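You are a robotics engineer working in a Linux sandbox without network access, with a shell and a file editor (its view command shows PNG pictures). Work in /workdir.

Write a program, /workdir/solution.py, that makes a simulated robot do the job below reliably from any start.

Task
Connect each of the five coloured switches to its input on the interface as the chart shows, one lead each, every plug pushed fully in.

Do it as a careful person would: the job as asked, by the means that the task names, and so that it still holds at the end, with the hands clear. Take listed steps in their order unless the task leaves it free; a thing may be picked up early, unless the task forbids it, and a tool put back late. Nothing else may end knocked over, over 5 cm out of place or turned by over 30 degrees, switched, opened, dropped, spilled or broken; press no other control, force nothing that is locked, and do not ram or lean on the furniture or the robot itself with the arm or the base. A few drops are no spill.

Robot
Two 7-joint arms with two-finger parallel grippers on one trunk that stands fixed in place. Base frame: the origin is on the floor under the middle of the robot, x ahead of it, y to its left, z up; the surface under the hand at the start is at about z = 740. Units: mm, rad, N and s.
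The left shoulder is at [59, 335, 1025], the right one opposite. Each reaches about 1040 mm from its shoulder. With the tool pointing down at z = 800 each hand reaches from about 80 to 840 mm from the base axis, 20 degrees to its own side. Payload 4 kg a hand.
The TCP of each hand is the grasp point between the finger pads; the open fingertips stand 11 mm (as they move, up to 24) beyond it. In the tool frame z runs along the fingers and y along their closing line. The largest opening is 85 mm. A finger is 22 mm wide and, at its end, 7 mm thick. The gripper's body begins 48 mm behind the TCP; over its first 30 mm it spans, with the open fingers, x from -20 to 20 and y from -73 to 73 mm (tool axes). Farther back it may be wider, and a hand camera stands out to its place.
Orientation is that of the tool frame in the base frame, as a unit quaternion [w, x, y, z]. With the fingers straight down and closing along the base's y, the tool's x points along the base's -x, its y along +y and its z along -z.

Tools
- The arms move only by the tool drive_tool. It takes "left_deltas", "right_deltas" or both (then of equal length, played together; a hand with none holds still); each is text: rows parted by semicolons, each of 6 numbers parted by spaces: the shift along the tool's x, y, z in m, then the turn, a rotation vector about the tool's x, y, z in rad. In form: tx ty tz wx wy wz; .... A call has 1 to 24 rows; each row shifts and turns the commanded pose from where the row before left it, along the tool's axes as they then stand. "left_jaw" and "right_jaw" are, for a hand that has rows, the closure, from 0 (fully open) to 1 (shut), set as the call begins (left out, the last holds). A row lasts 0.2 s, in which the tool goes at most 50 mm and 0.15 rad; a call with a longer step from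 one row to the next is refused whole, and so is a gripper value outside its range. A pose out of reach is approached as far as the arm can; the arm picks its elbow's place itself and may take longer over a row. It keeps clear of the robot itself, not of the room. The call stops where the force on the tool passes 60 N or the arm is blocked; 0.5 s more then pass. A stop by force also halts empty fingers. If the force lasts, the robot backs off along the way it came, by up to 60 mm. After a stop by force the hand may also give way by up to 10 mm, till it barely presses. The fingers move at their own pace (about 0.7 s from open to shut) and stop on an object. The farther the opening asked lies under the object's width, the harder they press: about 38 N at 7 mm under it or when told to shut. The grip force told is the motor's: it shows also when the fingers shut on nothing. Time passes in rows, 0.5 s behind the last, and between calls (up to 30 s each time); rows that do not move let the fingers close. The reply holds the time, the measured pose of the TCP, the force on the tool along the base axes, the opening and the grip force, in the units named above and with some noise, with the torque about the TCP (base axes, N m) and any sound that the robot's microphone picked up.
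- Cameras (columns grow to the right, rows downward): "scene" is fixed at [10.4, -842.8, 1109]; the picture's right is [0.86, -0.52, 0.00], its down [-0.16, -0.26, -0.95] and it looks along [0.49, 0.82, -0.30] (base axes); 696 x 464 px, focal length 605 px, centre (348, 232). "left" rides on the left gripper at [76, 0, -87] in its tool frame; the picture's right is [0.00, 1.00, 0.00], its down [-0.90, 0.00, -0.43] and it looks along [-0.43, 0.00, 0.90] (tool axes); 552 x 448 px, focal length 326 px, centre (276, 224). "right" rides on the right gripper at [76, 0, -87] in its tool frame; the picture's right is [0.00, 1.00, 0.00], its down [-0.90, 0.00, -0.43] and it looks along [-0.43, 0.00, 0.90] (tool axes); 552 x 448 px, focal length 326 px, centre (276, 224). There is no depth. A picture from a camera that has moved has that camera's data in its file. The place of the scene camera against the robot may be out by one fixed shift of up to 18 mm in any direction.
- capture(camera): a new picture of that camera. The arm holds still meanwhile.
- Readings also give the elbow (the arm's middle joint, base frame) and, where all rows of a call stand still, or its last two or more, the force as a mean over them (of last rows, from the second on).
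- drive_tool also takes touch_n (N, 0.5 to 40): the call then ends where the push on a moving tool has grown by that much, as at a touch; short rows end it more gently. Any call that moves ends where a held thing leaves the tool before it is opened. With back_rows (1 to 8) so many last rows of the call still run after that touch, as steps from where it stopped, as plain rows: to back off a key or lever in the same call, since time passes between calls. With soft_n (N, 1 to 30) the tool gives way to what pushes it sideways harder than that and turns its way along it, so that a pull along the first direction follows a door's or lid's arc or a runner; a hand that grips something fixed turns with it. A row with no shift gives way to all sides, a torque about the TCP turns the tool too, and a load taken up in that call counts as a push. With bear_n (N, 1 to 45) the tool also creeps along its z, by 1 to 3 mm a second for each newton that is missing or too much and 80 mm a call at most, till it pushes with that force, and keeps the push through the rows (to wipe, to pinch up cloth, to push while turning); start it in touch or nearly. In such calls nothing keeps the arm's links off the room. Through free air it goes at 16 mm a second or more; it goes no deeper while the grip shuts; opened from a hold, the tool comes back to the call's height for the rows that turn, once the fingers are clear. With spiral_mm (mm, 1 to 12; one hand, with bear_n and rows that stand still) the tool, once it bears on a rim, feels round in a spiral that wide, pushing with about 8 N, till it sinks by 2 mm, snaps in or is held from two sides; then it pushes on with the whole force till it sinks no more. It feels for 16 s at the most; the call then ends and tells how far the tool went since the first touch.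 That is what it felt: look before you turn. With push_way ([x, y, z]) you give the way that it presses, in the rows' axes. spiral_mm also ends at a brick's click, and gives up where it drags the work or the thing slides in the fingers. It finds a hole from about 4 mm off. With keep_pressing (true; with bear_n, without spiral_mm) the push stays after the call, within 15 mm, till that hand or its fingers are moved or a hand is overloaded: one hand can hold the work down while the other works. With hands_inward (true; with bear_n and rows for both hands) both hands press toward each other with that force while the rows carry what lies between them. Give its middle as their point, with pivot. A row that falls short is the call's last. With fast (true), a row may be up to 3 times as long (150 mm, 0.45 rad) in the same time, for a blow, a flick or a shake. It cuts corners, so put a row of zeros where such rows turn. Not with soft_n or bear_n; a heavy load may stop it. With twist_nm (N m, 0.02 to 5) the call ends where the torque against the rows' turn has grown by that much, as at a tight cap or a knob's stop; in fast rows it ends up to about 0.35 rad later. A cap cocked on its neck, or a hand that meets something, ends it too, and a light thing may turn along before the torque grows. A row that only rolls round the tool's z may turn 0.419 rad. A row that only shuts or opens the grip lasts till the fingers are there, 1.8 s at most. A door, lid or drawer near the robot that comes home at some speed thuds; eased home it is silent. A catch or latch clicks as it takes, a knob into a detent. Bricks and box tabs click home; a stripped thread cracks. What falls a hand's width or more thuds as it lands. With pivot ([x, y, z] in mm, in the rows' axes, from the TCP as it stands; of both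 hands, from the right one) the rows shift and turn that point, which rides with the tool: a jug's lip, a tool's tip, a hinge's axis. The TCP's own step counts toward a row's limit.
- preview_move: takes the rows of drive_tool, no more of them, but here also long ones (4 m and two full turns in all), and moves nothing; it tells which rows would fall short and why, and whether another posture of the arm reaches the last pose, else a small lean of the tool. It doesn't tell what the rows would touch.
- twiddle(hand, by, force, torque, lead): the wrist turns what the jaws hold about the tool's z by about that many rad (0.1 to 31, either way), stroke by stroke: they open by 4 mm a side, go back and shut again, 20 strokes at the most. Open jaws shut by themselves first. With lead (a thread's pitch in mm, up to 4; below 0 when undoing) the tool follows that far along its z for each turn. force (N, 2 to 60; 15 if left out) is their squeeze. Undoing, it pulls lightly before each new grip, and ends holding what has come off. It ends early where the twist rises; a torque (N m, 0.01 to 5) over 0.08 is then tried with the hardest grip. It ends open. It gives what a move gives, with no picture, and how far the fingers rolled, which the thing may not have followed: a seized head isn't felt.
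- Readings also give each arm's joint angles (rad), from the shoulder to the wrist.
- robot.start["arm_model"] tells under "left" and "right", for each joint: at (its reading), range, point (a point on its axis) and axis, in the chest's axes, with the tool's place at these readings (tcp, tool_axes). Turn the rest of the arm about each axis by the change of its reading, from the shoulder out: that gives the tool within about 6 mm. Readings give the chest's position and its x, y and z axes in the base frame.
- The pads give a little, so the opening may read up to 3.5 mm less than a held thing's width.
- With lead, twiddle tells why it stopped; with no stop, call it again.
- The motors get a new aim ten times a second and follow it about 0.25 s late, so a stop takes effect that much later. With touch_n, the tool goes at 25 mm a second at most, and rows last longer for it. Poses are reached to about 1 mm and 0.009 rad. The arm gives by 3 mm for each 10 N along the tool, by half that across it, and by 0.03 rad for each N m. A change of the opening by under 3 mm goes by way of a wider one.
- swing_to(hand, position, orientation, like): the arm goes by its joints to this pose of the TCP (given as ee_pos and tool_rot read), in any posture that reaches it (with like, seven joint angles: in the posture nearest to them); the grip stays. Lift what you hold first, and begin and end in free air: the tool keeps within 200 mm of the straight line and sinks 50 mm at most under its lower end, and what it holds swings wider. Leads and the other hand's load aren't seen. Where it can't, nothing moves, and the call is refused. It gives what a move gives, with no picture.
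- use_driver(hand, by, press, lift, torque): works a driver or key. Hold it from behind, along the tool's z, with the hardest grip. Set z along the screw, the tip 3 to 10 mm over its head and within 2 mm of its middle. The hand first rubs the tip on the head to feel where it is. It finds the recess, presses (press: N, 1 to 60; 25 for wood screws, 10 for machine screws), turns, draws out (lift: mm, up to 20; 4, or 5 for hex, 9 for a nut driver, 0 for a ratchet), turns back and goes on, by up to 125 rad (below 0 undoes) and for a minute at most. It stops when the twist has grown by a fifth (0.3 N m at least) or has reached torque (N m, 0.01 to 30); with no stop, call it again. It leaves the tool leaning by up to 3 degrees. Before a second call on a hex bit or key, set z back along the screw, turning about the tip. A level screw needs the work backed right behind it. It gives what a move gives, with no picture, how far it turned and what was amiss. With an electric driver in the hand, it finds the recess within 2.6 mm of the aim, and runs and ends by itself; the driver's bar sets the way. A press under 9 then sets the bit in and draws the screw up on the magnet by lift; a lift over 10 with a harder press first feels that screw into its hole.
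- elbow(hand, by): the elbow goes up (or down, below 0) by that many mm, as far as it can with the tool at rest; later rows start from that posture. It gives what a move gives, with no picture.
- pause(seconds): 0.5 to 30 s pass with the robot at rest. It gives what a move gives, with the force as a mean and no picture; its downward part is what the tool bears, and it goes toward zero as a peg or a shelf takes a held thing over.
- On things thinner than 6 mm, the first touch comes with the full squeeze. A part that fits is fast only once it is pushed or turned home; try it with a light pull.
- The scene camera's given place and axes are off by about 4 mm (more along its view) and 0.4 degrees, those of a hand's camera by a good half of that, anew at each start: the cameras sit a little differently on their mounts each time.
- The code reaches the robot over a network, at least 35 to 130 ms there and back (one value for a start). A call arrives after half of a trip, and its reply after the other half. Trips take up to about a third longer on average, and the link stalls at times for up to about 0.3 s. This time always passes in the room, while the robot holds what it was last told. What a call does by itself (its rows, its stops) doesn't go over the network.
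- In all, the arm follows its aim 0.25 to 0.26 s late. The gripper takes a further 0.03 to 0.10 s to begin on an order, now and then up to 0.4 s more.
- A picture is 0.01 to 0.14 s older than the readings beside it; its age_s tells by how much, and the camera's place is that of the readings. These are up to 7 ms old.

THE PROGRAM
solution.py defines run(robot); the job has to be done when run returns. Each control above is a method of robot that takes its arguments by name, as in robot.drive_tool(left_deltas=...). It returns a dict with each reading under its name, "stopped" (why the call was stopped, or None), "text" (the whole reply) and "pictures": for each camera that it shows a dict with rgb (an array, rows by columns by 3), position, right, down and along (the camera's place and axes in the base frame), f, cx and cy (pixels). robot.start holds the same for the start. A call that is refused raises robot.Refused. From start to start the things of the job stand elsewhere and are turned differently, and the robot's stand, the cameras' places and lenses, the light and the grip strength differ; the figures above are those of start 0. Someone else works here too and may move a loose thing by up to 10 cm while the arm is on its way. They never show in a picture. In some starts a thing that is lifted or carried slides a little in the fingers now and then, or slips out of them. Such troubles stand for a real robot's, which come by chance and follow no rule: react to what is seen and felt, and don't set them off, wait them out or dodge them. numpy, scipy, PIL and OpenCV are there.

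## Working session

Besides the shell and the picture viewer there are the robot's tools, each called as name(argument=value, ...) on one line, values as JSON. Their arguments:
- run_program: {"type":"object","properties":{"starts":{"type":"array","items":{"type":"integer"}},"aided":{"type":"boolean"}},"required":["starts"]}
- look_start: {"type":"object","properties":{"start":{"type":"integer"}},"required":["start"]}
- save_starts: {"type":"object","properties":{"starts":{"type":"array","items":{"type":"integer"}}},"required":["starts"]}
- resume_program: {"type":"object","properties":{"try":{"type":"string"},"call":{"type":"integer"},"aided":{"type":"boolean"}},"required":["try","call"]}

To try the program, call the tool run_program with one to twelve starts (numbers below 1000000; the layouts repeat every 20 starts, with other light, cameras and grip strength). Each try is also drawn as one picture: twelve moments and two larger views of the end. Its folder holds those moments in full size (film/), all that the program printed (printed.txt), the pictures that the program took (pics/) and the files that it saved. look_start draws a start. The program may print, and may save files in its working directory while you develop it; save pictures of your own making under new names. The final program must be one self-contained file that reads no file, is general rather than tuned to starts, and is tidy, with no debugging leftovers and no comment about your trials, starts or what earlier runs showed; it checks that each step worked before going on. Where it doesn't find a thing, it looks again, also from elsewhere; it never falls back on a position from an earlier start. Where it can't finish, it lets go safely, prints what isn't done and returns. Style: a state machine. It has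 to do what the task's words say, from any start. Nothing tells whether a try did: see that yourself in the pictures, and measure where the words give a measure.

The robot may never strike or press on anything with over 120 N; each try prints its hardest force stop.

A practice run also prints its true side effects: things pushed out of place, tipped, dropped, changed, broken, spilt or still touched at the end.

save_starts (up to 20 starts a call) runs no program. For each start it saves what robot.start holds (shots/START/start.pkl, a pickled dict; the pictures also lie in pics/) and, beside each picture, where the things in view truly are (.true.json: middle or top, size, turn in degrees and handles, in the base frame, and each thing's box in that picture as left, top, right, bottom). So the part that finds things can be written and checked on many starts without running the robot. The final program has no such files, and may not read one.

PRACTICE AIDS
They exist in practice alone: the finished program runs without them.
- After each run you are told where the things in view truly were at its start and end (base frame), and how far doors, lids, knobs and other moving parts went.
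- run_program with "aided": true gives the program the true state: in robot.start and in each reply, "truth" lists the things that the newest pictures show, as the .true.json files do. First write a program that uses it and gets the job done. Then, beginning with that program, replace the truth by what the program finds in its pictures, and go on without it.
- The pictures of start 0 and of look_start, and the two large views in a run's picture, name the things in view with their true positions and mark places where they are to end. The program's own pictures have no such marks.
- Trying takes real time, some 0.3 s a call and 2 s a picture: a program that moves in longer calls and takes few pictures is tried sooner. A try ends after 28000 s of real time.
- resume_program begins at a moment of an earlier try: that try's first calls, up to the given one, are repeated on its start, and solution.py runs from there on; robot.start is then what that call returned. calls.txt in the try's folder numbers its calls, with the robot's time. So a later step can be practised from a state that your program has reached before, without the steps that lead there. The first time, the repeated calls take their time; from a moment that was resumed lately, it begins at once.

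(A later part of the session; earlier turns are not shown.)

run_program(starts=[148,145,143,147,149,144,141,157,130,133,138,140])

```text
start 148: the program ran to its end; ended at 834 s after 471 calls; force stops 0; side effects: none; picture: runs/036_start148/film.png
truly, at the start (base frame, mm): jack lead middle [549.0, 322.0, 742.0]; jack plug middle [442.0, 374.0, 746.0], turned 64.0 degrees; jack plug middle [431.0, 335.0, 746.0], turned 38.0 degrees; jack lead middle [426.0, 174.0, 742.0]; jack plug middle [337.0, 253.0, 746.0], turned 48.0 degrees; jack plug middle [316.0, 219.0, 746.0], turned 29.0 degrees; jack lead middle [467.0, 134.0, 743.0]; jack plug middle [362.0, 168.0, 746.0], turned 53.0 degrees; jack plug middle [345.0, 132.0, 746.0], turned 42.0 degrees; jack lead middle [544.0, -453.0, 742.0]; jack plug middle [448.0, -383.0, 746.0], turned 53.0 degrees; jack plug middle [430.0, -419.0, 746.0], turned 28.0 degrees; jack lead middle [593.0, -562.0, 742.0]; jack plug middle [504.0, -482.0, 746.0], turned 47.0 degrees; jack plug middle [483.0, -516.0, 746.0], turned 22.0 degrees; red access switch middle [592.0, 50.0, 780.0], slid to -0.0 (shut 0.0, open 3.0)
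truly, at the end (base frame, mm): jack lead middle [469.0, -95.0, 800.0]; jack plug middle [508.0, -120.0, 775.0], turned -124.0 degrees; jack plug middle [414.0, -40.0, 785.0], turned 174.0 degrees; jack lead middle [484.0, -153.0, 794.0]; jack plug middle [508.0, -205.0, 775.0], turned -125.0 degrees; jack plug middle [414.0, -80.0, 785.0], turned 178.0 degrees; jack lead middle [419.0, -199.0, 803.0]; jack plug middle [508.0, -290.0, 775.0], turned 165.0 degrees; jack plug middle [414.0, -120.0, 785.0], turned 175.0 degrees; jack lead middle [485.0, -96.0, 788.0]; jack plug middle [508.0, -35.0, 775.0], turned 84.0 degrees; jack plug middle [414.0, -160.0, 785.0], turned 179.0 degrees; jack lead middle [432.0, -71.0, 799.0]; jack plug middle [414.0, -200.0, 785.0], turned 180.0 degrees; jack plug middle [508.0, 50.0, 775.0], turned 152.0 degrees; red access switch middle [592.0, 50.0, 780.0], slid to -0.0 (shut 0.0, open 3.0)
truly, parts that move: red access switch slides from 0 (shut) to 3 (open) mm: -0 at the start, -0 to -0 on the way, -0 at the end; blue access switch slides from 0 (shut) to 3 (open) mm: -0 at the start, -0 to -0 on the way, -0 at the end; yellow access switch slides from 0 (shut) to 3 (open) mm: -0 at the start, -0 to -0 on the way, -0 at the end; white access switch slides from 0 (shut) to 3 (open) mm: -0 at the start, -0 to -0 on the way, -0 at the end; green access switch slides from 0 (shut) to 3 (open) mm: -0 at the start, -0 to -0 on the way, -0 at the end
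chart: {'green': 1, 'blue': 2, 'white': 3, 'yellow': 4, 'red': 5}
all five switches are connected
seated 10 calls 471 real 1401

start 145: the program ran to its end; ended at 825 s after 477 calls; force stops 0; side effects: none; picture: runs/036_start145/film.png
truly, at the start (base frame, mm): jack lead middle [661.0, 313.0, 742.0]; jack plug middle [570.0, 391.0, 746.0], turned 49.0 degrees; jack plug middle [550.0, 356.0, 746.0], turned 34.0 degrees; jack lead middle [517.0, 319.0, 742.0]; jack plug middle [396.0, 332.0, 746.0], turned 97.0 degrees; jack plug middle [407.0, 294.0, 746.0], turned 83.0 degrees; jack lead middle [575.0, 233.0, 742.0]; jack plug middle [456.0, 230.0, 746.0], turned 91.0 degrees; jack plug middle [464.0, 190.0, 746.0], turned 65.0 degrees; jack lead middle [578.0, -313.0, 754.0]; jack plug middle [470.0, -278.0, 746.0], turned 57.0 degrees; jack plug middle [461.0, -317.0, 746.0], turned -86.0 degrees; jack lead middle [637.0, -393.0, 742.0]; jack plug middle [520.0, -413.0, 746.0], turned 99.0 degrees; jack plug middle [533.0, -451.0, 746.0], turned 74.0 degrees; white access switch middle [642.0, -240.0, 780.0], slid to -0.0 (shut 0.0, open 3.0)
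truly, at the end (base frame, mm): jack lead middle [484.0, -16.0, 809.0]; jack plug middle [558.0, -70.0, 775.0], turned 171.0 degrees; jack plug middle [464.0, 10.0, 785.0], turned 168.0 degrees; jack lead middle [533.0, -104.0, 796.0]; jack plug middle [558.0, -155.0, 775.0], turned -91.0 degrees; jack plug middle [464.0, -30.0, 785.0], turned 178.0 degrees; jack lead middle [469.0, -151.0, 806.0]; jack plug middle [558.0, -240.0, 775.0], turned -108.0 degrees; jack plug middle [464.0, -70.0, 785.0], turned 168.0 degrees; jack lead middle [497.0, -65.0, 812.0]; jack plug middle [464.0, -110.0, 785.0], turned 179.0 degrees; jack plug middle [558.0, 15.0, 775.0], turned 170.0 degrees; jack lead middle [481.0, -25.0, 812.0]; jack plug middle [464.0, -150.0, 785.0], turned 179.0 degrees; jack plug middle [558.0, 100.0, 775.0], turned 152.0 degrees; red access switch middle [642.0, 100.0, 780.0], slid to -0.0 (shut 0.0, open 3.0)
truly, parts that move: white access switch slides from 0 (shut) to 3 (open) mm: -0 at the start, -0 to -0 on the way, -0 at the end; yellow access switch slides from 0 (shut) to 3 (open) mm: -0 at the start, -0 to -0 on the way, -0 at the end; blue access switch slides from 0 (shut) to 3 (open) mm: -0 at the start, -0 to -0 on the way, -0 at the end; red access switch slides from 0 (shut) to 3 (open) mm: -0 at the start, -0 to -0 on the way, -0 at the end; green access switch slides from 0 (shut) to 3 (open) mm: -0 at the start, -0 to -0 on the way, -0 at the end
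chart: {'green': 1, 'blue': 2, 'white': 3, 'yellow': 4, 'red': 5}
insert: the plug did not go home
all five switches are connected
seated 10 calls 477 real 1366

start 143: the program ran to its end; ended at 808 s after 463 calls; force stops 0; side effects: none; picture: runs/036_start143/film.png
truly, at the start (base frame, mm): jack lead middle [509.0, 561.0, 742.0]; jack plug middle [390.0, 556.0, 746.0], turned 92.0 degrees; jack plug middle [399.0, 517.0, 746.0], turned 67.0 degrees; jack lead middle [535.0, 455.0, 742.0]; jack plug middle [416.0, 442.0, 746.0], turned 95.0 degrees; jack plug middle [427.0, 404.0, 746.0], turned 70.0 degrees; jack lead middle [408.0, 338.0, 742.0]; jack plug middle [304.0, 390.0, 746.0], turned 58.0 degrees; jack plug middle [288.0, 354.0, 746.0], turned 43.0 degrees; jack lead middle [457.0, -160.0, 742.0]; jack plug middle [355.0, -98.0, 746.0], turned 78.0 degrees; jack plug middle [359.0, -138.0, 746.0], turned 75.0 degrees; jack lead middle [391.0, -271.0, 742.0]; jack plug middle [273.0, -254.0, 746.0], turned 81.0 degrees; jack plug middle [274.0, -294.0, 746.0], turned 56.0 degrees; red access switch middle [542.0, 250.0, 780.0], slid to -0.0 (shut 0.0, open 3.0)
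truly, at the end (base frame, mm): jack lead middle [430.0, 99.0, 788.0]; jack plug middle [458.0, 80.0, 775.0], turned -132.0 degrees; jack plug middle [364.0, 160.0, 785.0], turned -180.0 degrees; jack lead middle [410.0, -29.0, 793.0]; jack plug middle [458.0, -90.0, 775.0], turned -105.0 degrees; jack plug middle [364.0, 80.0, 785.0], turned 179.0 degrees; jack lead middle [434.0, 45.0, 792.0]; jack plug middle [458.0, -5.0, 775.0], turned -148.0 degrees; jack plug middle [364.0, 120.0, 785.0], turned 179.0 degrees; jack lead middle [413.0, 75.0, 809.0]; jack plug middle [458.0, 165.0, 775.0], turned 173.0 degrees; jack plug middle [364.0, 40.0, 785.0], turned 178.0 degrees; jack lead middle [437.0, 114.0, 808.0]; jack plug middle [364.0, 0.0, 785.0], turned -178.0 degrees; jack plug middle [458.0, 250.0, 775.0], turned 108.0 degrees; white access switch middle [542.0, -90.0, 780.0], slid to -0.0 (shut 0.0, open 3.0)
truly, parts that move: red access switch slides from 0 (shut) to 3 (open) mm: -0 at the start, -0 to -0 on the way, -0 at the end; blue access switch slides from 0 (shut) to 3 (open) mm: -0 at the start, -0 to -0 on the way, -0 at the end; yellow access switch slides from 0 (shut) to 3 (open) mm: -0 at the start, -0 to -0 on the way, -0 at the end; white access switch slides from 0 (shut) to 3 (open) mm: -0 at the start, -0 to -0 on the way, -0 at the end; green access switch slides from 0 (shut) to 3 (open) mm: -0 at the start, -0 to -0 on the way, -0 at the end
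chart: {'green': 1, 'blue': 2, 'white': 3, 'yellow': 4, 'red': 5}
all five switches are connected
seated 10 calls 463 real 1314

start 147: the program ran to its end; ended at 858 s after 481 calls; force stops 0; side effects: none; picture: runs/036_start147/film.png
truly, at the start (base frame, mm): jack lead middle [397.0, 525.0, 742.0]; jack plug middle [282.0, 490.0, 746.0], turned 106.0 degrees; jack plug middle [300.0, 454.0, 746.0], turned 81.0 degrees; jack lead middle [379.0, 305.0, 742.0]; jack plug middle [259.0, 302.0, 746.0], turned 88.0 degrees; jack plug middle [267.0, 263.0, 746.0], turned 62.0 degrees; jack lead middle [472.0, 315.0, 743.0]; jack plug middle [363.0, 267.0, 746.0], turned -52.0 degrees; jack plug middle [385.0, 233.0, 746.0], turned -50.0 degrees; jack lead middle [391.0, -237.0, 742.0]; jack lead middle [538.0, -318.0, 742.0]; jack plug middle [418.0, -316.0, 746.0], turned 88.0 degrees; jack plug middle [424.0, -355.0, 746.0], turned 63.0 degrees; white access switch middle [542.0, -140.0, 780.0], slid to -0.0 (shut 0.0, open 3.0); blue access switch middle [542.0, -55.0, 780.0], slid to -0.0 (shut 0.0, open 3.0); red access switch middle [542.0, 200.0, 780.0], slid to -0.0 (shut 0.0, open 3.0)
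truly, at the end (base frame, mm): jack lead middle [370.0, 24.0, 822.0]; jack plug middle [364.0, 110.0, 785.0], turned -180.0 degrees; jack plug middle [458.0, 30.0, 775.0], turned 79.0 degrees; jack lead middle [425.0, -9.0, 794.0]; jack plug middle [458.0, -55.0, 774.0], turned -115.0 degrees; jack plug middle [364.0, 70.0, 785.0], turned 178.0 degrees; jack lead middle [409.0, -71.0, 791.0]; jack plug middle [458.0, -140.0, 775.0], turned -99.0 degrees; jack plug middle [364.0, 30.0, 785.0], turned -180.0 degrees; jack lead middle [407.0, 74.0, 810.0]; jack plug middle [458.0, 200.0, 775.0], turned -20.0 degrees; jack plug middle [364.0, -50.0, 785.0], turned -174.0 degrees; jack lead middle [437.0, 36.0, 799.0]; jack plug middle [364.0, -10.0, 785.0], turned -179.0 degrees; jack plug middle [458.0, 115.0, 775.0], turned 150.0 degrees; white access switch middle [542.0, -140.0, 780.0], slid to -0.0 (shut 0.0, open 3.0)
truly, parts that move: white access switch slides from 0 (shut) to 3 (open) mm: -0 at the start, -0 to -0 on the way, -0 at the end; blue access switch slides from 0 (shut) to 3 (open) mm: -0 at the start, -0 to -0 on the way, -0 at the end; red access switch slides from 0 (shut) to 3 (open) mm: -0 at the start, -0 to -0 on the way, -0 at the end; green access switch slides from 0 (shut) to 3 (open) mm: -0 at the start, -0 to -0 on the way, -0 at the end; yellow access switch slides from 0 (shut) to 3 (open) mm: -0 at the start, -0 to -0 on the way, -0 at the end
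chart: {'green': 1, 'blue': 2, 'white': 3, 'yellow': 4, 'red': 5}
insert: the plug did not go home
all five switches are connected
seated 10 calls 481 real 1454

start 149: the program ran to its end; ended at 848 s after 462 calls; force stops 0; side effects: none; picture: runs/036_start149/film.png
truly, at the start (base frame, mm): jack lead middle [518.0, 579.0, 742.0]; jack plug middle [399.0, 566.0, 746.0], turned 96.0 degrees; jack plug middle [410.0, 527.0, 746.0], turned 70.0 degrees; jack lead middle [494.0, 330.0, 742.0]; jack plug middle [376.0, 351.0, 746.0], turned 79.0 degrees; jack plug middle [376.0, 311.0, 746.0], turned 56.0 degrees; jack lead middle [558.0, 330.0, 744.0]; jack plug middle [461.0, 287.0, 746.0], turned 91.0 degrees; jack plug middle [470.0, 248.0, 746.0], turned 84.0 degrees; jack lead middle [511.0, -225.0, 742.0]; jack plug middle [395.0, -195.0, 746.0], turned 75.0 degrees; jack plug middle [392.0, -235.0, 746.0], turned 50.0 degrees; jack lead middle [662.0, -290.0, 742.0]; jack plug middle [545.0, -267.0, 746.0], turned 78.0 degrees; jack plug middle [544.0, -307.0, 746.0], turned 53.0 degrees; red access switch middle [642.0, 250.0, 780.0], slid to -0.0 (shut 0.0, open 3.0)
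truly, at the end (base frame, mm): jack lead middle [515.0, 142.0, 788.0]; jack plug middle [558.0, 80.0, 775.0], turned -123.0 degrees; jack plug middle [464.0, 160.0, 785.0], turned 178.0 degrees; jack lead middle [536.0, 68.0, 795.0]; jack plug middle [558.0, -5.0, 775.0], turned 167.0 degrees; jack plug middle [464.0, 120.0, 785.0], turned 178.0 degrees; jack lead middle [503.0, 15.0, 803.0]; jack plug middle [464.0, 80.0, 785.0], turned 177.0 degrees; jack plug middle [558.0, -90.0, 775.0], turned 165.0 degrees; jack lead middle [528.0, 83.0, 813.0]; jack plug middle [464.0, 40.0, 785.0], turned -179.0 degrees; jack plug middle [558.0, 165.0, 775.0], turned 157.0 degrees; jack lead middle [516.0, 123.0, 817.0]; jack plug middle [464.0, 0.0, 785.0], turned 180.0 degrees; jack plug middle [558.0, 250.0, 775.0], turned 155.0 degrees; red access switch middle [642.0, 250.0, 780.0], slid to -0.0 (shut 0.0, open 3.0)
truly, parts that move: red access switch slides from 0 (shut) to 3 (open) mm: -0 at the start, -0 to -0 on the way, -0 at the end; white access switch slides from 0 (shut) to 3 (open) mm: -0 at the start, -0 to -0 on the way, -0 at the end; blue access switch slides from 0 (shut) to 3 (open) mm: -0 at the start, -0 to -0 on the way, -0 at the end; yellow access switch slides from 0 (shut) to 3 (open) mm: -0 at the start, -0 to -0 on the way, -0 at the end; green access switch slides from 0 (shut) to 3 (open) mm: -0 at the start, -0 to -0 on the way, -0 at the end
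chart: {'green': 1, 'blue': 2, 'white': 3, 'yellow': 4, 'red': 5}
all five switches are connected
seated 10 calls 462 real 1366

start 144: the program ran to its end; ended at 1143 s after 640 calls; force stops 0; side effects: none; picture: runs/036_start144/film.png
truly, at the start (base frame, mm): jack lead middle [378.0, 440.0, 742.0]; jack plug middle [259.0, 433.0, 746.0], turned 93.0 degrees; jack plug middle [268.0, 394.0, 746.0], turned 67.0 degrees; jack lead middle [529.0, 333.0, 742.0]; jack plug middle [412.0, 354.0, 746.0], turned 80.0 degrees; jack plug middle [412.0, 314.0, 746.0], turned 54.0 degrees; jack lead middle [435.0, 214.0, 743.0]; jack plug middle [385.0, 181.0, 746.0], turned 41.0 degrees; jack plug middle [363.0, 147.0, 746.0], turned 22.0 degrees; jack lead middle [522.0, -266.0, 744.0]; jack plug middle [400.0, -265.0, 746.0], turned 104.0 degrees; jack plug middle [418.0, -301.0, 746.0], turned 107.0 degrees; jack lead middle [544.0, -307.0, 742.0]; jack plug middle [437.0, -360.0, 746.0], turned 116.0 degrees; jack plug middle [461.0, -393.0, 746.0], turned 90.0 degrees; blue access switch middle [542.0, -105.0, 780.0], slid to -0.0 (shut 0.0, open 3.0)
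truly, at the end (base frame, mm): jack lead middle [426.0, -9.0, 798.0]; jack plug middle [458.0, -20.0, 775.0], turned 124.0 degrees; jack plug middle [364.0, 60.0, 785.0], turned 93.0 degrees; jack lead middle [421.0, -64.0, 791.0]; jack plug middle [458.0, -105.0, 774.0], turned -115.0 degrees; jack plug middle [364.0, 20.0, 785.0], turned 167.0 degrees; jack lead middle [396.0, -110.0, 797.0]; jack plug middle [364.0, -20.0, 784.0], turned 178.0 degrees; jack plug middle [458.0, -190.0, 775.0], turned 159.0 degrees; jack lead middle [412.0, 40.0, 787.0]; jack plug middle [458.0, 65.0, 775.0], turned 66.0 degrees; jack plug middle [364.0, -60.0, 785.0], turned -170.0 degrees; jack lead middle [416.0, 22.0, 803.0]; jack plug middle [364.0, -100.0, 785.0], turned 172.0 degrees; jack plug middle [458.0, 150.0, 775.0], turned 173.0 degrees; red access switch middle [542.0, 150.0, 780.0], slid to -0.0 (shut 0.0, open 3.0)
truly, parts that move: blue access switch slides from 0 (shut) to 3 (open) mm: -0 at the start, -0 to -0 on the way, -0 at the end; green access switch slides from 0 (shut) to 3 (open) mm: -0 at the start, -0 to -0 on the way, -0 at the end; yellow access switch slides from 0 (shut) to 3 (open) mm: -0 at the start, -0 to -0 on the way, -0 at the end; white access switch slides from 0 (shut) to 3 (open) mm: -0 at the start, -0 to -0 on the way, -0 at the end; red access switch slides from 0 (shut) to 3 (open) mm: -0 at the start, -0 to -0 on the way, -0 at the end
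chart: {'green': 1, 'blue': 2, 'white': 3, 'yellow': 4, 'red': 5}
insert: the plug did not go home
insert: the plug did not go home
insert: the plug did not go home
seat: the green lead's switch plug stands too high
find_other_end: the loose end of the green lead cannot be picked up
all five switches are connected
seated 10 calls 640 real 2050

start 141: the program ran to its end; ended at 1202 s after 682 calls; force stops 0; side effects: none; picture: runs/036_start141/film.png
truly, at the start (base frame, mm): jack lead middle [480.0, 496.0, 743.0]; jack plug middle [392.0, 577.0, 746.0], turned 56.0 degrees; jack plug middle [370.0, 544.0, 746.0], turned 55.0 degrees; jack lead middle [553.0, 465.0, 743.0]; jack plug middle [435.0, 448.0, 746.0], turned -88.0 degrees; jack plug middle [447.0, 409.0, 746.0], turned -67.0 degrees; jack lead middle [506.0, 317.0, 743.0]; jack plug middle [426.0, 303.0, 746.0], turned 44.0 degrees; jack plug middle [405.0, 268.0, 746.0], turned 19.0 degrees; jack lead middle [590.0, -248.0, 744.0]; jack plug middle [493.0, -176.0, 746.0], turned -126.0 degrees; jack plug middle [482.0, -205.0, 746.0], turned -121.0 degrees; jack lead middle [560.0, -233.0, 743.0]; jack plug middle [442.0, -254.0, 746.0], turned 106.0 degrees; jack plug middle [457.0, -292.0, 746.0], turned -68.0 degrees; red access switch middle [592.0, 250.0, 780.0], slid to -0.0 (shut 0.0, open 3.0)
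truly, at the end (base frame, mm): jack lead middle [466.0, 140.0, 788.0]; jack plug middle [508.0, 80.0, 775.0], turned -121.0 degrees; jack plug middle [414.0, 160.0, 784.0], turned 180.0 degrees; jack lead middle [436.0, 80.0, 799.0]; jack plug middle [508.0, -5.0, 775.0], turned 163.0 degrees; jack plug middle [414.0, 120.0, 785.0], turned -179.0 degrees; jack lead middle [467.0, -1.0, 782.0]; jack plug middle [508.0, -90.0, 775.0], turned 160.0 degrees; jack plug middle [414.0, 80.0, 785.0], turned 179.0 degrees; jack lead middle [445.0, 112.0, 814.0]; jack plug middle [414.0, 0.0, 785.0], turned 175.0 degrees; jack plug middle [508.0, 250.0, 775.0], turned -60.0 degrees; jack lead middle [426.0, 108.0, 791.0]; jack plug middle [414.0, 40.0, 785.0], turned -122.0 degrees; jack plug middle [508.0, 165.0, 775.0], turned 170.0 degrees; white access switch middle [592.0, -90.0, 780.0], slid to -0.0 (shut 0.0, open 3.0)
truly, parts that move: red access switch slides from 0 (shut) to 3 (open) mm: -0 at the start, -0 to -0 on the way, -0 at the end; blue access switch slides from 0 (shut) to 3 (open) mm: -0 at the start, -0 to -0 on the way, -0 at the end; yellow access switch slides from 0 (shut) to 3 (open) mm: -0 at the start, -0 to -0 on the way, -0 at the end; white access switch slides from 0 (shut) to 3 (open) mm: -0 at the start, -0 to -0 on the way, -0 at the end; green access switch slides from 0 (shut) to 3 (open) mm: -0 at the start, -0 to -0 on the way, -0 at the end
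chart: {'green': 1, 'blue': 2, 'white': 3, 'yellow': 4, 'red': 5}
insert: the plug did not go home
seat: the yellow lead's switch plug stands too high
find_other_end: the loose end of the yellow lead cannot be picked up
all five switches are connected
seated 10 calls 682 real 2141

start 157: the program ran to its end; ended at 788 s after 458 calls; force stops 0; side effects: none; picture: runs/036_start157/film.png
truly, at the start (base frame, mm): jack lead middle [595.0, 237.0, 742.0]; jack plug middle [482.0, 276.0, 746.0], turned 70.0 degrees; jack plug middle [476.0, 236.0, 746.0], turned 45.0 degrees; jack lead middle [424.0, 139.0, 742.0]; jack plug middle [317.0, 147.0, 746.0], turned 61.0 degrees; jack plug middle [306.0, 108.0, 746.0], turned 57.0 degrees; jack lead middle [424.0, 61.0, 742.0]; jack plug middle [343.0, 51.0, 746.0], turned 43.0 degrees; jack plug middle [324.0, 16.0, 746.0], turned 37.0 degrees; jack lead middle [543.0, -382.0, 742.0]; jack plug middle [431.0, -335.0, 746.0], turned 74.0 degrees; jack plug middle [426.0, -375.0, 746.0], turned 68.0 degrees; jack lead middle [436.0, -399.0, 742.0]; jack plug middle [334.0, -350.0, 746.0], turned 101.0 degrees; jack plug middle [354.0, -384.0, 746.0], turned 83.0 degrees; blue access switch middle [592.0, -205.0, 780.0], slid to -0.0 (shut 0.0, open 3.0)
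truly, at the end (base frame, mm): jack lead middle [479.0, -78.0, 801.0]; jack plug middle [508.0, -120.0, 775.0], turned -121.0 degrees; jack plug middle [414.0, -40.0, 785.0], turned -173.0 degrees; jack lead middle [437.0, -241.0, 784.0]; jack plug middle [508.0, -290.0, 775.0], turned 15.0 degrees; jack plug middle [414.0, -120.0, 785.0], turned 177.0 degrees; jack lead middle [440.0, -131.0, 804.0]; jack plug middle [414.0, -80.0, 785.0], turned -172.0 degrees; jack plug middle [508.0, -205.0, 775.0], turned -175.0 degrees; jack lead middle [445.0, -92.0, 820.0]; jack plug middle [414.0, -200.0, 785.0], turned -178.0 degrees; jack plug middle [508.0, 50.0, 775.0], turned 117.0 degrees; jack lead middle [502.0, -120.0, 795.0]; jack plug middle [414.0, -160.0, 785.0], turned 180.0 degrees; jack plug middle [508.0, -35.0, 775.0], turned -174.0 degrees; red access switch middle [592.0, 50.0, 780.0], slid to -0.0 (shut 0.0, open 3.0)
truly, parts that move: blue access switch slides from 0 (shut) to 3 (open) mm: -0 at the start, -0 to -0 on the way, -0 at the end; yellow access switch slides from 0 (shut) to 3 (open) mm: -0 at the start, -0 to -0 on the way, -0 at the end; white access switch slides from 0 (shut) to 3 (open) mm: -0 at the start, -0 to -0 on the way, -0 at the end; red access switch slides from 0 (shut) to 3 (open) mm: -0 at the start, -0 to -0 on the way, -0 at the end; green access switch slides from 0 (shut) to 3 (open) mm: -0 at the start, -0 to -0 on the way, -0 at the end
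chart: {'green': 1, 'blue': 2, 'white': 3, 'yellow': 4, 'red': 5}
all five switches are connected
seated 10 calls 458 real 1367

start 130: the program ran to its end; ended at 849 s after 500 calls; force stops 0; side effects: none; picture: runs/036_start130/film.png
truly, at the start (base frame, mm): jack lead middle [453.0, 407.0, 742.0]; jack plug middle [346.0, 459.0, 746.0], turned 64.0 degrees; jack plug middle [335.0, 420.0, 746.0], turned 38.0 degrees; jack lead middle [531.0, 284.0, 742.0]; jack plug middle [429.0, 345.0, 746.0], turned 59.0 degrees; jack plug middle [414.0, 307.0, 746.0], turned 34.0 degrees; jack lead middle [480.0, 220.0, 755.0]; jack plug middle [364.0, 228.0, 746.0], turned 98.0 degrees; jack plug middle [372.0, 188.0, 746.0], turned 84.0 degrees; jack lead middle [447.0, -254.0, 742.0]; jack plug middle [337.0, -206.0, 746.0], turned 88.0 degrees; jack plug middle [348.0, -245.0, 746.0], turned 84.0 degrees; jack lead middle [395.0, -385.0, 742.0]; jack plug middle [279.0, -360.0, 746.0], turned 77.0 degrees; jack plug middle [277.0, -400.0, 746.0], turned 52.0 degrees; white access switch middle [542.0, -190.0, 780.0], slid to -0.0 (shut 0.0, open 3.0)
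truly, at the end (base frame, mm): jack lead middle [427.0, -4.0, 790.0]; jack plug middle [458.0, -20.0, 775.0], turned -128.0 degrees; jack plug middle [364.0, 60.0, 784.0], turned 176.0 degrees; jack lead middle [387.0, -89.0, 803.0]; jack plug middle [458.0, -105.0, 775.0], turned -8.0 degrees; jack plug middle [364.0, 20.0, 785.0], turned 175.0 degrees; jack lead middle [371.0, -128.0, 786.0]; jack plug middle [458.0, -190.0, 775.0], turned -50.0 degrees; jack plug middle [364.0, -20.0, 785.0], turned 172.0 degrees; jack lead middle [452.0, 5.0, 791.0]; jack plug middle [364.0, -60.0, 785.0], turned -178.0 degrees; jack plug middle [458.0, 65.0, 775.0], turned -11.0 degrees; jack lead middle [432.0, 16.0, 812.0]; jack plug middle [364.0, -100.0, 785.0], turned -169.0 degrees; jack plug middle [458.0, 150.0, 775.0], turned -172.0 degrees; red access switch middle [542.0, 150.0, 780.0], slid to -0.0 (shut 0.0, open 3.0)
truly, parts that move: white access switch slides from 0 (shut) to 3 (open) mm: -0 at the start, -0 to -0 on the way, -0 at the end; green access switch slides from 0 (shut) to 3 (open) mm: -0 at the start, -0 to -0 on the way, -0 at the end; yellow access switch slides from 0 (shut) to 3 (open) mm: -0 at the start, -0 to -0 on the way, -0 at the end; blue access switch slides from 0 (shut) to 3 (open) mm: -0 at the start, -0 to -0 on the way, -0 at the end; red access switch slides from 0 (shut) to 3 (open) mm: -0 at the start, -0 to -0 on the way, -0 at the end
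chart: {'green': 1, 'blue': 2, 'white': 3, 'yellow': 4, 'red': 5}
all five switches are connected
seated 10 calls 500 real 1502

start 133: the program ran to its end; ended at 782 s after 454 calls; force stops 0; side effects: none; picture: runs/036_start133/film.png
truly, at the start (base frame, mm): jack lead middle [537.0, 512.0, 743.0]; jack plug middle [425.0, 470.0, 746.0], turned 106.0 degrees; jack plug middle [447.0, 436.0, 746.0], turned 173.0 degrees; jack lead middle [456.0, 430.0, 742.0]; jack plug middle [337.0, 418.0, 746.0], turned 97.0 degrees; jack plug middle [348.0, 380.0, 746.0], turned 80.0 degrees; jack lead middle [451.0, 294.0, 742.0]; jack plug middle [336.0, 316.0, 746.0], turned 75.0 degrees; jack plug middle [331.0, 277.0, 746.0], turned 60.0 degrees; jack lead middle [363.0, -155.0, 742.0]; jack plug middle [254.0, -104.0, 746.0], turned 89.0 degrees; jack plug middle [263.0, -143.0, 746.0], turned 85.0 degrees; jack lead middle [415.0, -348.0, 742.0]; jack plug middle [299.0, -376.0, 746.0], turned 103.0 degrees; jack plug middle [315.0, -413.0, 746.0], turned 78.0 degrees; white access switch middle [542.0, -140.0, 780.0], slid to -0.0 (shut 0.0, open 3.0)
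truly, at the end (base frame, mm): jack lead middle [426.0, 46.0, 793.0]; jack plug middle [458.0, 30.0, 775.0], turned -131.0 degrees; jack plug middle [364.0, 110.0, 785.0], turned 177.0 degrees; jack lead middle [412.0, -37.0, 795.0]; jack plug middle [458.0, -55.0, 774.0], turned -14.0 degrees; jack plug middle [364.0, 70.0, 785.0], turned -180.0 degrees; jack lead middle [409.0, -66.0, 792.0]; jack plug middle [458.0, -140.0, 775.0], turned -127.0 degrees; jack plug middle [364.0, 30.0, 785.0], turned 179.0 degrees; jack lead middle [448.0, 35.0, 801.0]; jack plug middle [364.0, -10.0, 785.0], turned -180.0 degrees; jack plug middle [458.0, 115.0, 774.0], turned -174.0 degrees; jack lead middle [433.0, 66.0, 815.0]; jack plug middle [364.0, -50.0, 785.0], turned 178.0 degrees; jack plug middle [458.0, 200.0, 775.0], turned 167.0 degrees; white access switch middle [542.0, -140.0, 780.0], slid to -0.0 (shut 0.0, open 3.0)
truly, parts that move: white access switch slides from 0 (shut) to 3 (open) mm: -0 at the start, -0 to -0 on the way, -0 at the end; green access switch slides from 0 (shut) to 3 (open) mm: -0 at the start, -0 to -0 on the way, -0 at the end; yellow access switch slides from 0 (shut) to 3 (open) mm: -0 at the start, -0 to -0 on the way, -0 at the end; blue access switch slides from 0 (shut) to 3 (open) mm: -0 at the start, -0 to -0 on the way, -0 at the end; red access switch slides from 0 (shut) to 3 (open) mm: -0 at the start, -0 to -0 on the way, -0 at the end
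chart: {'green': 1, 'blue': 2, 'white': 3, 'yellow': 4, 'red': 5}
all five switches are connected
seated 10 calls 454 real 1298

start 138: the program ran to its end; ended at 824 s after 474 calls; force stops 0; side effects: none; picture: runs/036_start138/film.png
truly, at the start (base frame, mm): jack lead middle [559.0, 492.0, 742.0]; jack plug middle [445.0, 457.0, 746.0], turned 106.0 degrees; jack plug middle [463.0, 421.0, 746.0], turned 81.0 degrees; jack lead middle [519.0, 262.0, 742.0]; jack plug middle [427.0, 337.0, 746.0], turned 52.0 degrees; jack plug middle [406.0, 303.0, 746.0], turned 35.0 degrees; jack lead middle [366.0, 216.0, 742.0]; jack plug middle [260.0, 162.0, 746.0], turned 117.0 degrees; jack plug middle [284.0, 130.0, 746.0], turned 91.0 degrees; jack lead middle [380.0, -342.0, 742.0]; jack plug middle [271.0, -294.0, 746.0], turned 66.0 degrees; jack plug middle [262.0, -333.0, 746.0], turned 41.0 degrees; jack lead middle [403.0, -436.0, 742.0]; jack plug middle [285.0, -416.0, 746.0], turned 80.0 degrees; jack plug middle [285.0, -456.0, 746.0], turned 54.0 degrees; red access switch middle [542.0, 150.0, 780.0], slid to -0.0 (shut 0.0, open 3.0)
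truly, at the end (base frame, mm): jack lead middle [432.0, 0.0, 789.0]; jack plug middle [458.0, -20.0, 775.0], turned -134.0 degrees; jack plug middle [364.0, 60.0, 785.0], turned 180.0 degrees; jack lead middle [428.0, -58.0, 790.0]; jack plug middle [458.0, -105.0, 775.0], turned -132.0 degrees; jack plug middle [364.0, 20.0, 785.0], turned -175.0 degrees; jack lead middle [379.0, -134.0, 798.0]; jack plug middle [364.0, -20.0, 785.0], turned -179.0 degrees; jack plug middle [458.0, -190.0, 774.0], turned 160.0 degrees; jack lead middle [430.0, -6.0, 799.0]; jack plug middle [364.0, -60.0, 784.0], turned -180.0 degrees; jack plug middle [458.0, 65.0, 775.0], turned 166.0 degrees; jack lead middle [421.0, 22.0, 814.0]; jack plug middle [364.0, -100.0, 785.0], turned 176.0 degrees; jack plug middle [458.0, 150.0, 774.0], turned 150.0 degrees; red access switch middle [542.0, 150.0, 780.0], slid to -0.0 (shut 0.0, open 3.0)
truly, parts that move: red access switch slides from 0 (shut) to 3 (open) mm: -0 at the start, -0 to -0 on the way, -0 at the end; white access switch slides from 0 (shut) to 3 (open) mm: -0 at the start, -0 to -0 on the way, -0 at the end; green access switch slides from 0 (shut) to 3 (open) mm: -0 at the start, -0 to -0 on the way, -0 at the end; yellow access switch slides from 0 (shut) to 3 (open) mm: -0 at the start, -0 to -0 on the way, -0 at the end; blue access switch slides from 0 (shut) to 3 (open) mm: -0 at the start, -0 to -0 on the way, -0 at the end
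chart: {'green': 1, 'blue': 2, 'white': 3, 'yellow': 4, 'red': 5}
all five switches are connected
seated 10 calls 474 real 1421

start 140: the program ran to its end; ended at 841 s after 473 calls; force stops 0; side effects: none; picture: runs/036_start140/film.png
truly, at the start (base frame, mm): jack lead middle [585.0, 431.0, 742.0]; jack plug middle [467.0, 446.0, 746.0], turned 82.0 degrees; jack plug middle [469.0, 406.0, 746.0], turned 57.0 degrees; jack lead middle [392.0, 330.0, 742.0]; jack plug middle [278.0, 366.0, 746.0], turned 72.0 degrees; jack plug middle [273.0, 327.0, 746.0], turned 46.0 degrees; jack lead middle [428.0, 225.0, 742.0]; jack plug middle [317.0, 226.0, 746.0], turned 74.0 degrees; jack plug middle [313.0, 187.0, 746.0], turned 61.0 degrees; jack lead middle [375.0, -255.0, 742.0]; jack plug middle [262.0, -216.0, 746.0], turned 71.0 degrees; jack plug middle [256.0, -255.0, 746.0], turned 53.0 degrees; jack lead middle [501.0, -473.0, 742.0]; jack plug middle [399.0, -411.0, 746.0], turned 58.0 degrees; jack plug middle [384.0, -448.0, 746.0], turned 33.0 degrees; blue access switch middle [542.0, -105.0, 780.0], slid to -0.0 (shut 0.0, open 3.0)
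truly, at the end (base frame, mm): jack lead middle [431.0, -1.0, 791.0]; jack plug middle [458.0, -20.0, 775.0], turned -134.0 degrees; jack plug middle [364.0, 60.0, 785.0], turned 179.0 degrees; jack lead middle [434.0, -55.0, 793.0]; jack plug middle [458.0, -105.0, 775.0], turned -132.0 degrees; jack plug middle [364.0, 20.0, 785.0], turned 179.0 degrees; jack lead middle [388.0, -140.0, 786.0]; jack plug middle [458.0, -190.0, 775.0], turned 5.0 degrees; jack plug middle [364.0, -20.0, 785.0], turned 179.0 degrees; jack lead middle [442.0, -9.0, 797.0]; jack plug middle [364.0, -60.0, 785.0], turned 179.0 degrees; jack plug middle [458.0, 65.0, 775.0], turned 112.0 degrees; jack lead middle [438.0, 21.0, 812.0]; jack plug middle [364.0, -100.0, 785.0], turned 179.0 degrees; jack plug middle [458.0, 150.0, 775.0], turned 98.0 degrees; red access switch middle [542.0, 150.0, 780.0], slid to -0.0 (shut 0.0, open 3.0)
truly, parts that move: blue access switch slides from 0 (shut) to 3 (open) mm: -0 at the start, -0 to -0 on the way, -0 at the end; green access switch slides from 0 (shut) to 3 (open) mm: -0 at the start, -0 to -0 on the way, -0 at the end; yellow access switch slides from 0 (shut) to 3 (open) mm: -0 at the start, -0 to -0 on the way, -0 at the end; white access switch slides from 0 (shut) to 3 (open) mm: -0 at the start, -0 to -0 on the way, -0 at the end; red access switch slides from 0 (shut) to 3 (open) mm: -0 at the start, -0 to -0 on the way, -0 at the end
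chart: {'green': 1, 'blue': 2, 'white': 3, 'yellow': 4, 'red': 5}
all five switches are connected
seated 10 calls 473 real 1380
```

```bash
cd /workdir; python tmp/s3.py 036 | grep -E '##|!!|CABLE|FEEL|UNPL|<' ; grep -c 'gap 60\.\|gap 59\.' runs/036*/log.txt | tr '\n' ' '
```

```text
## 036_start130
CHOOSE@291 CABLE-7.4 yellow/in@309 t1c.49 hand@324 t2c.50 t2c.50 inse@337 push[0.6 -0. 0.8]-5.7 H0.9g7.6
CHOOSE@396 CABLE1.4 red/in@410 t1c.49 hand@425 t1c.64 t1c.43 inse@438 push[1. 0.1 1.5]-5.9 H0.8g7.7
## 036_start133
## 036_start138
CHOOSE@370 CABLE1.0 red/in@384 t0c.45 hand@399 t1c.60 t0c.37 inse@412 push[-0.4 0.4 -7.3]-11.9 H-0.3g7.9
## 036_start140
CHOOSE@357 CABLE-7.1 red/in@373 t0c.52 hand@387 t1c.53 t1c.53 inse@400 push[-0.1 0.4 0.1]-5.8 H0.3g7.6
FIND_O@414 CABLE-4.4 red/sw@430 t1c.44 hand@439 t3c.50 t3c.51 inse@452 push[-0.1 0.5 0.5]-5.7 H0.4g7.6
## 036_start141
FIND_O@319 yellow/sw@323 t0c.54 hand@332 t3c.72 inse@342 push[-0.7 -1.5 8.1]-2.1 !!'the plug did not go home') RECOVE@346 <[349] heard: pop> t3c.25 t4c.27 inse@355 push[0.7 -0.7 0.9]-6.2 H3.7g6.6 !!"the yellow lead's switch plug stands too high") RECOVE@371 UNPLUG@375 <[381] heard: pop> PUT_DO@381 FEEL@388 H0.6g8.1
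FIND_O@401 !!'the loose end of the yellow lead cannot be picked up') RECOVE@407 UNPLUG@411 <[418] heard: pop> PUT_DO@418
INSPEC@597 FEEL@602 H0.3g7.5 FEEL@616 H0.7g7.8 FEEL@628 H0.3g7.5 FEEL@641 H0.9g7.6 FEEL@654 H0.6g7.7 FEEL@667 H0.5g7.4 PUT_DO@680
## 036_start143
## 036_start144
FIND_O@235 green/sw@239 t0c.42 hand@249 t0c.68 inse@259 push[1.7 -0.1 -0.2]NOSNAP-7.8 !!'the plug did not go home') RECOVE@262 t4c.62 t2c.33 inse@271 push[0.6 -0. 2.6]NOSNAP-4.7 !!'the plug did not go home') RECOVE@274 t1c.59 t0c.38 inse@283 push[-0.4 -0.6 2.8]NOSNAP-5.2 !!'the plug did not go home') RECOVE@286 PUT_DO@289
FIND_O@297 green/sw@301 t0c.46 hand@312 t1c.68 inse@323 push[0.7 0.1 -1.7]-8.9 H5.2g6.5 !!"the green lead's switch plug stands too high") RECOVE@337 UNPLUG@341 <[348] heard: pop> PUT_DO@348
FIND_O@355 !!'the loose end of the green lead cannot be picked up') RECOVE@361 UNPLUG@365 <[371] heard: pop> PUT_DO@371
## 036_start145
CHOOSE@278 yellow/in@286 t0c.50 hand@301 t1c.69 inse@312 push[1. -0.1 2.4]NOSNAP-9.2 !!'the plug did not go home') RECOVE@316 t1c.69 inse@323 push[0.2 0.2 -0.5]-5.9 H0.7g7.4
CHOOSE@377 CABLE7.5 red/in@391 t0c.48 hand@405 t1c.70 inse@416 push[-0.4 0.3 -0.2]-5.8 H0.8g7.4
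## 036_start147
FIND_O@422 red/sw@426 t0c.46 hand@436 t11c.69 inse@447 push[-0.6 -0.9 6.5]NOSNAP-8.2 !!'the plug did not go home') RECOVE@451 t6c.67 inse@458 push[1.2 -1. 1.1]-5.9 H1.6g7.5
## 036_start148
FIND_O@320 CABLE3.7 yellow/sw@334 t0c.48 hand@344 t3c.74 inse@355 push[1.2 -0.8 -3.3]-7.6 H-0.g8.1
CHOOSE@371 CABLE7.4 red/in@385 t0c.56 hand@399 t1c.68 inse@410 push[-0.1 -0.4 -3.5]-7.7 H-0.6g7.8
## 036_start149
CHOOSE@271 CABLE1.3 yellow/in@289 t0c.49 hand@304 t1c.67 inse@315 push[0.1 0.3 0.4]-5.9 H1.2g7.7
## 036_start157
runs/036_start130/log.txt:0 runs/036_start133/log.txt:0 runs/036_start138/log.txt:0 runs/036_start140/log.txt:0 runs/036_start141/log.txt:0 runs/036_start143/log.txt:0 runs/036_start144/log.txt:0 runs/036_start145/log.txt:0 runs/036_start147/log.txt:0 runs/036_start148/log.txt:0 runs/036_start149/log.txt:0 runs/036_start157/log.txt:0 
```

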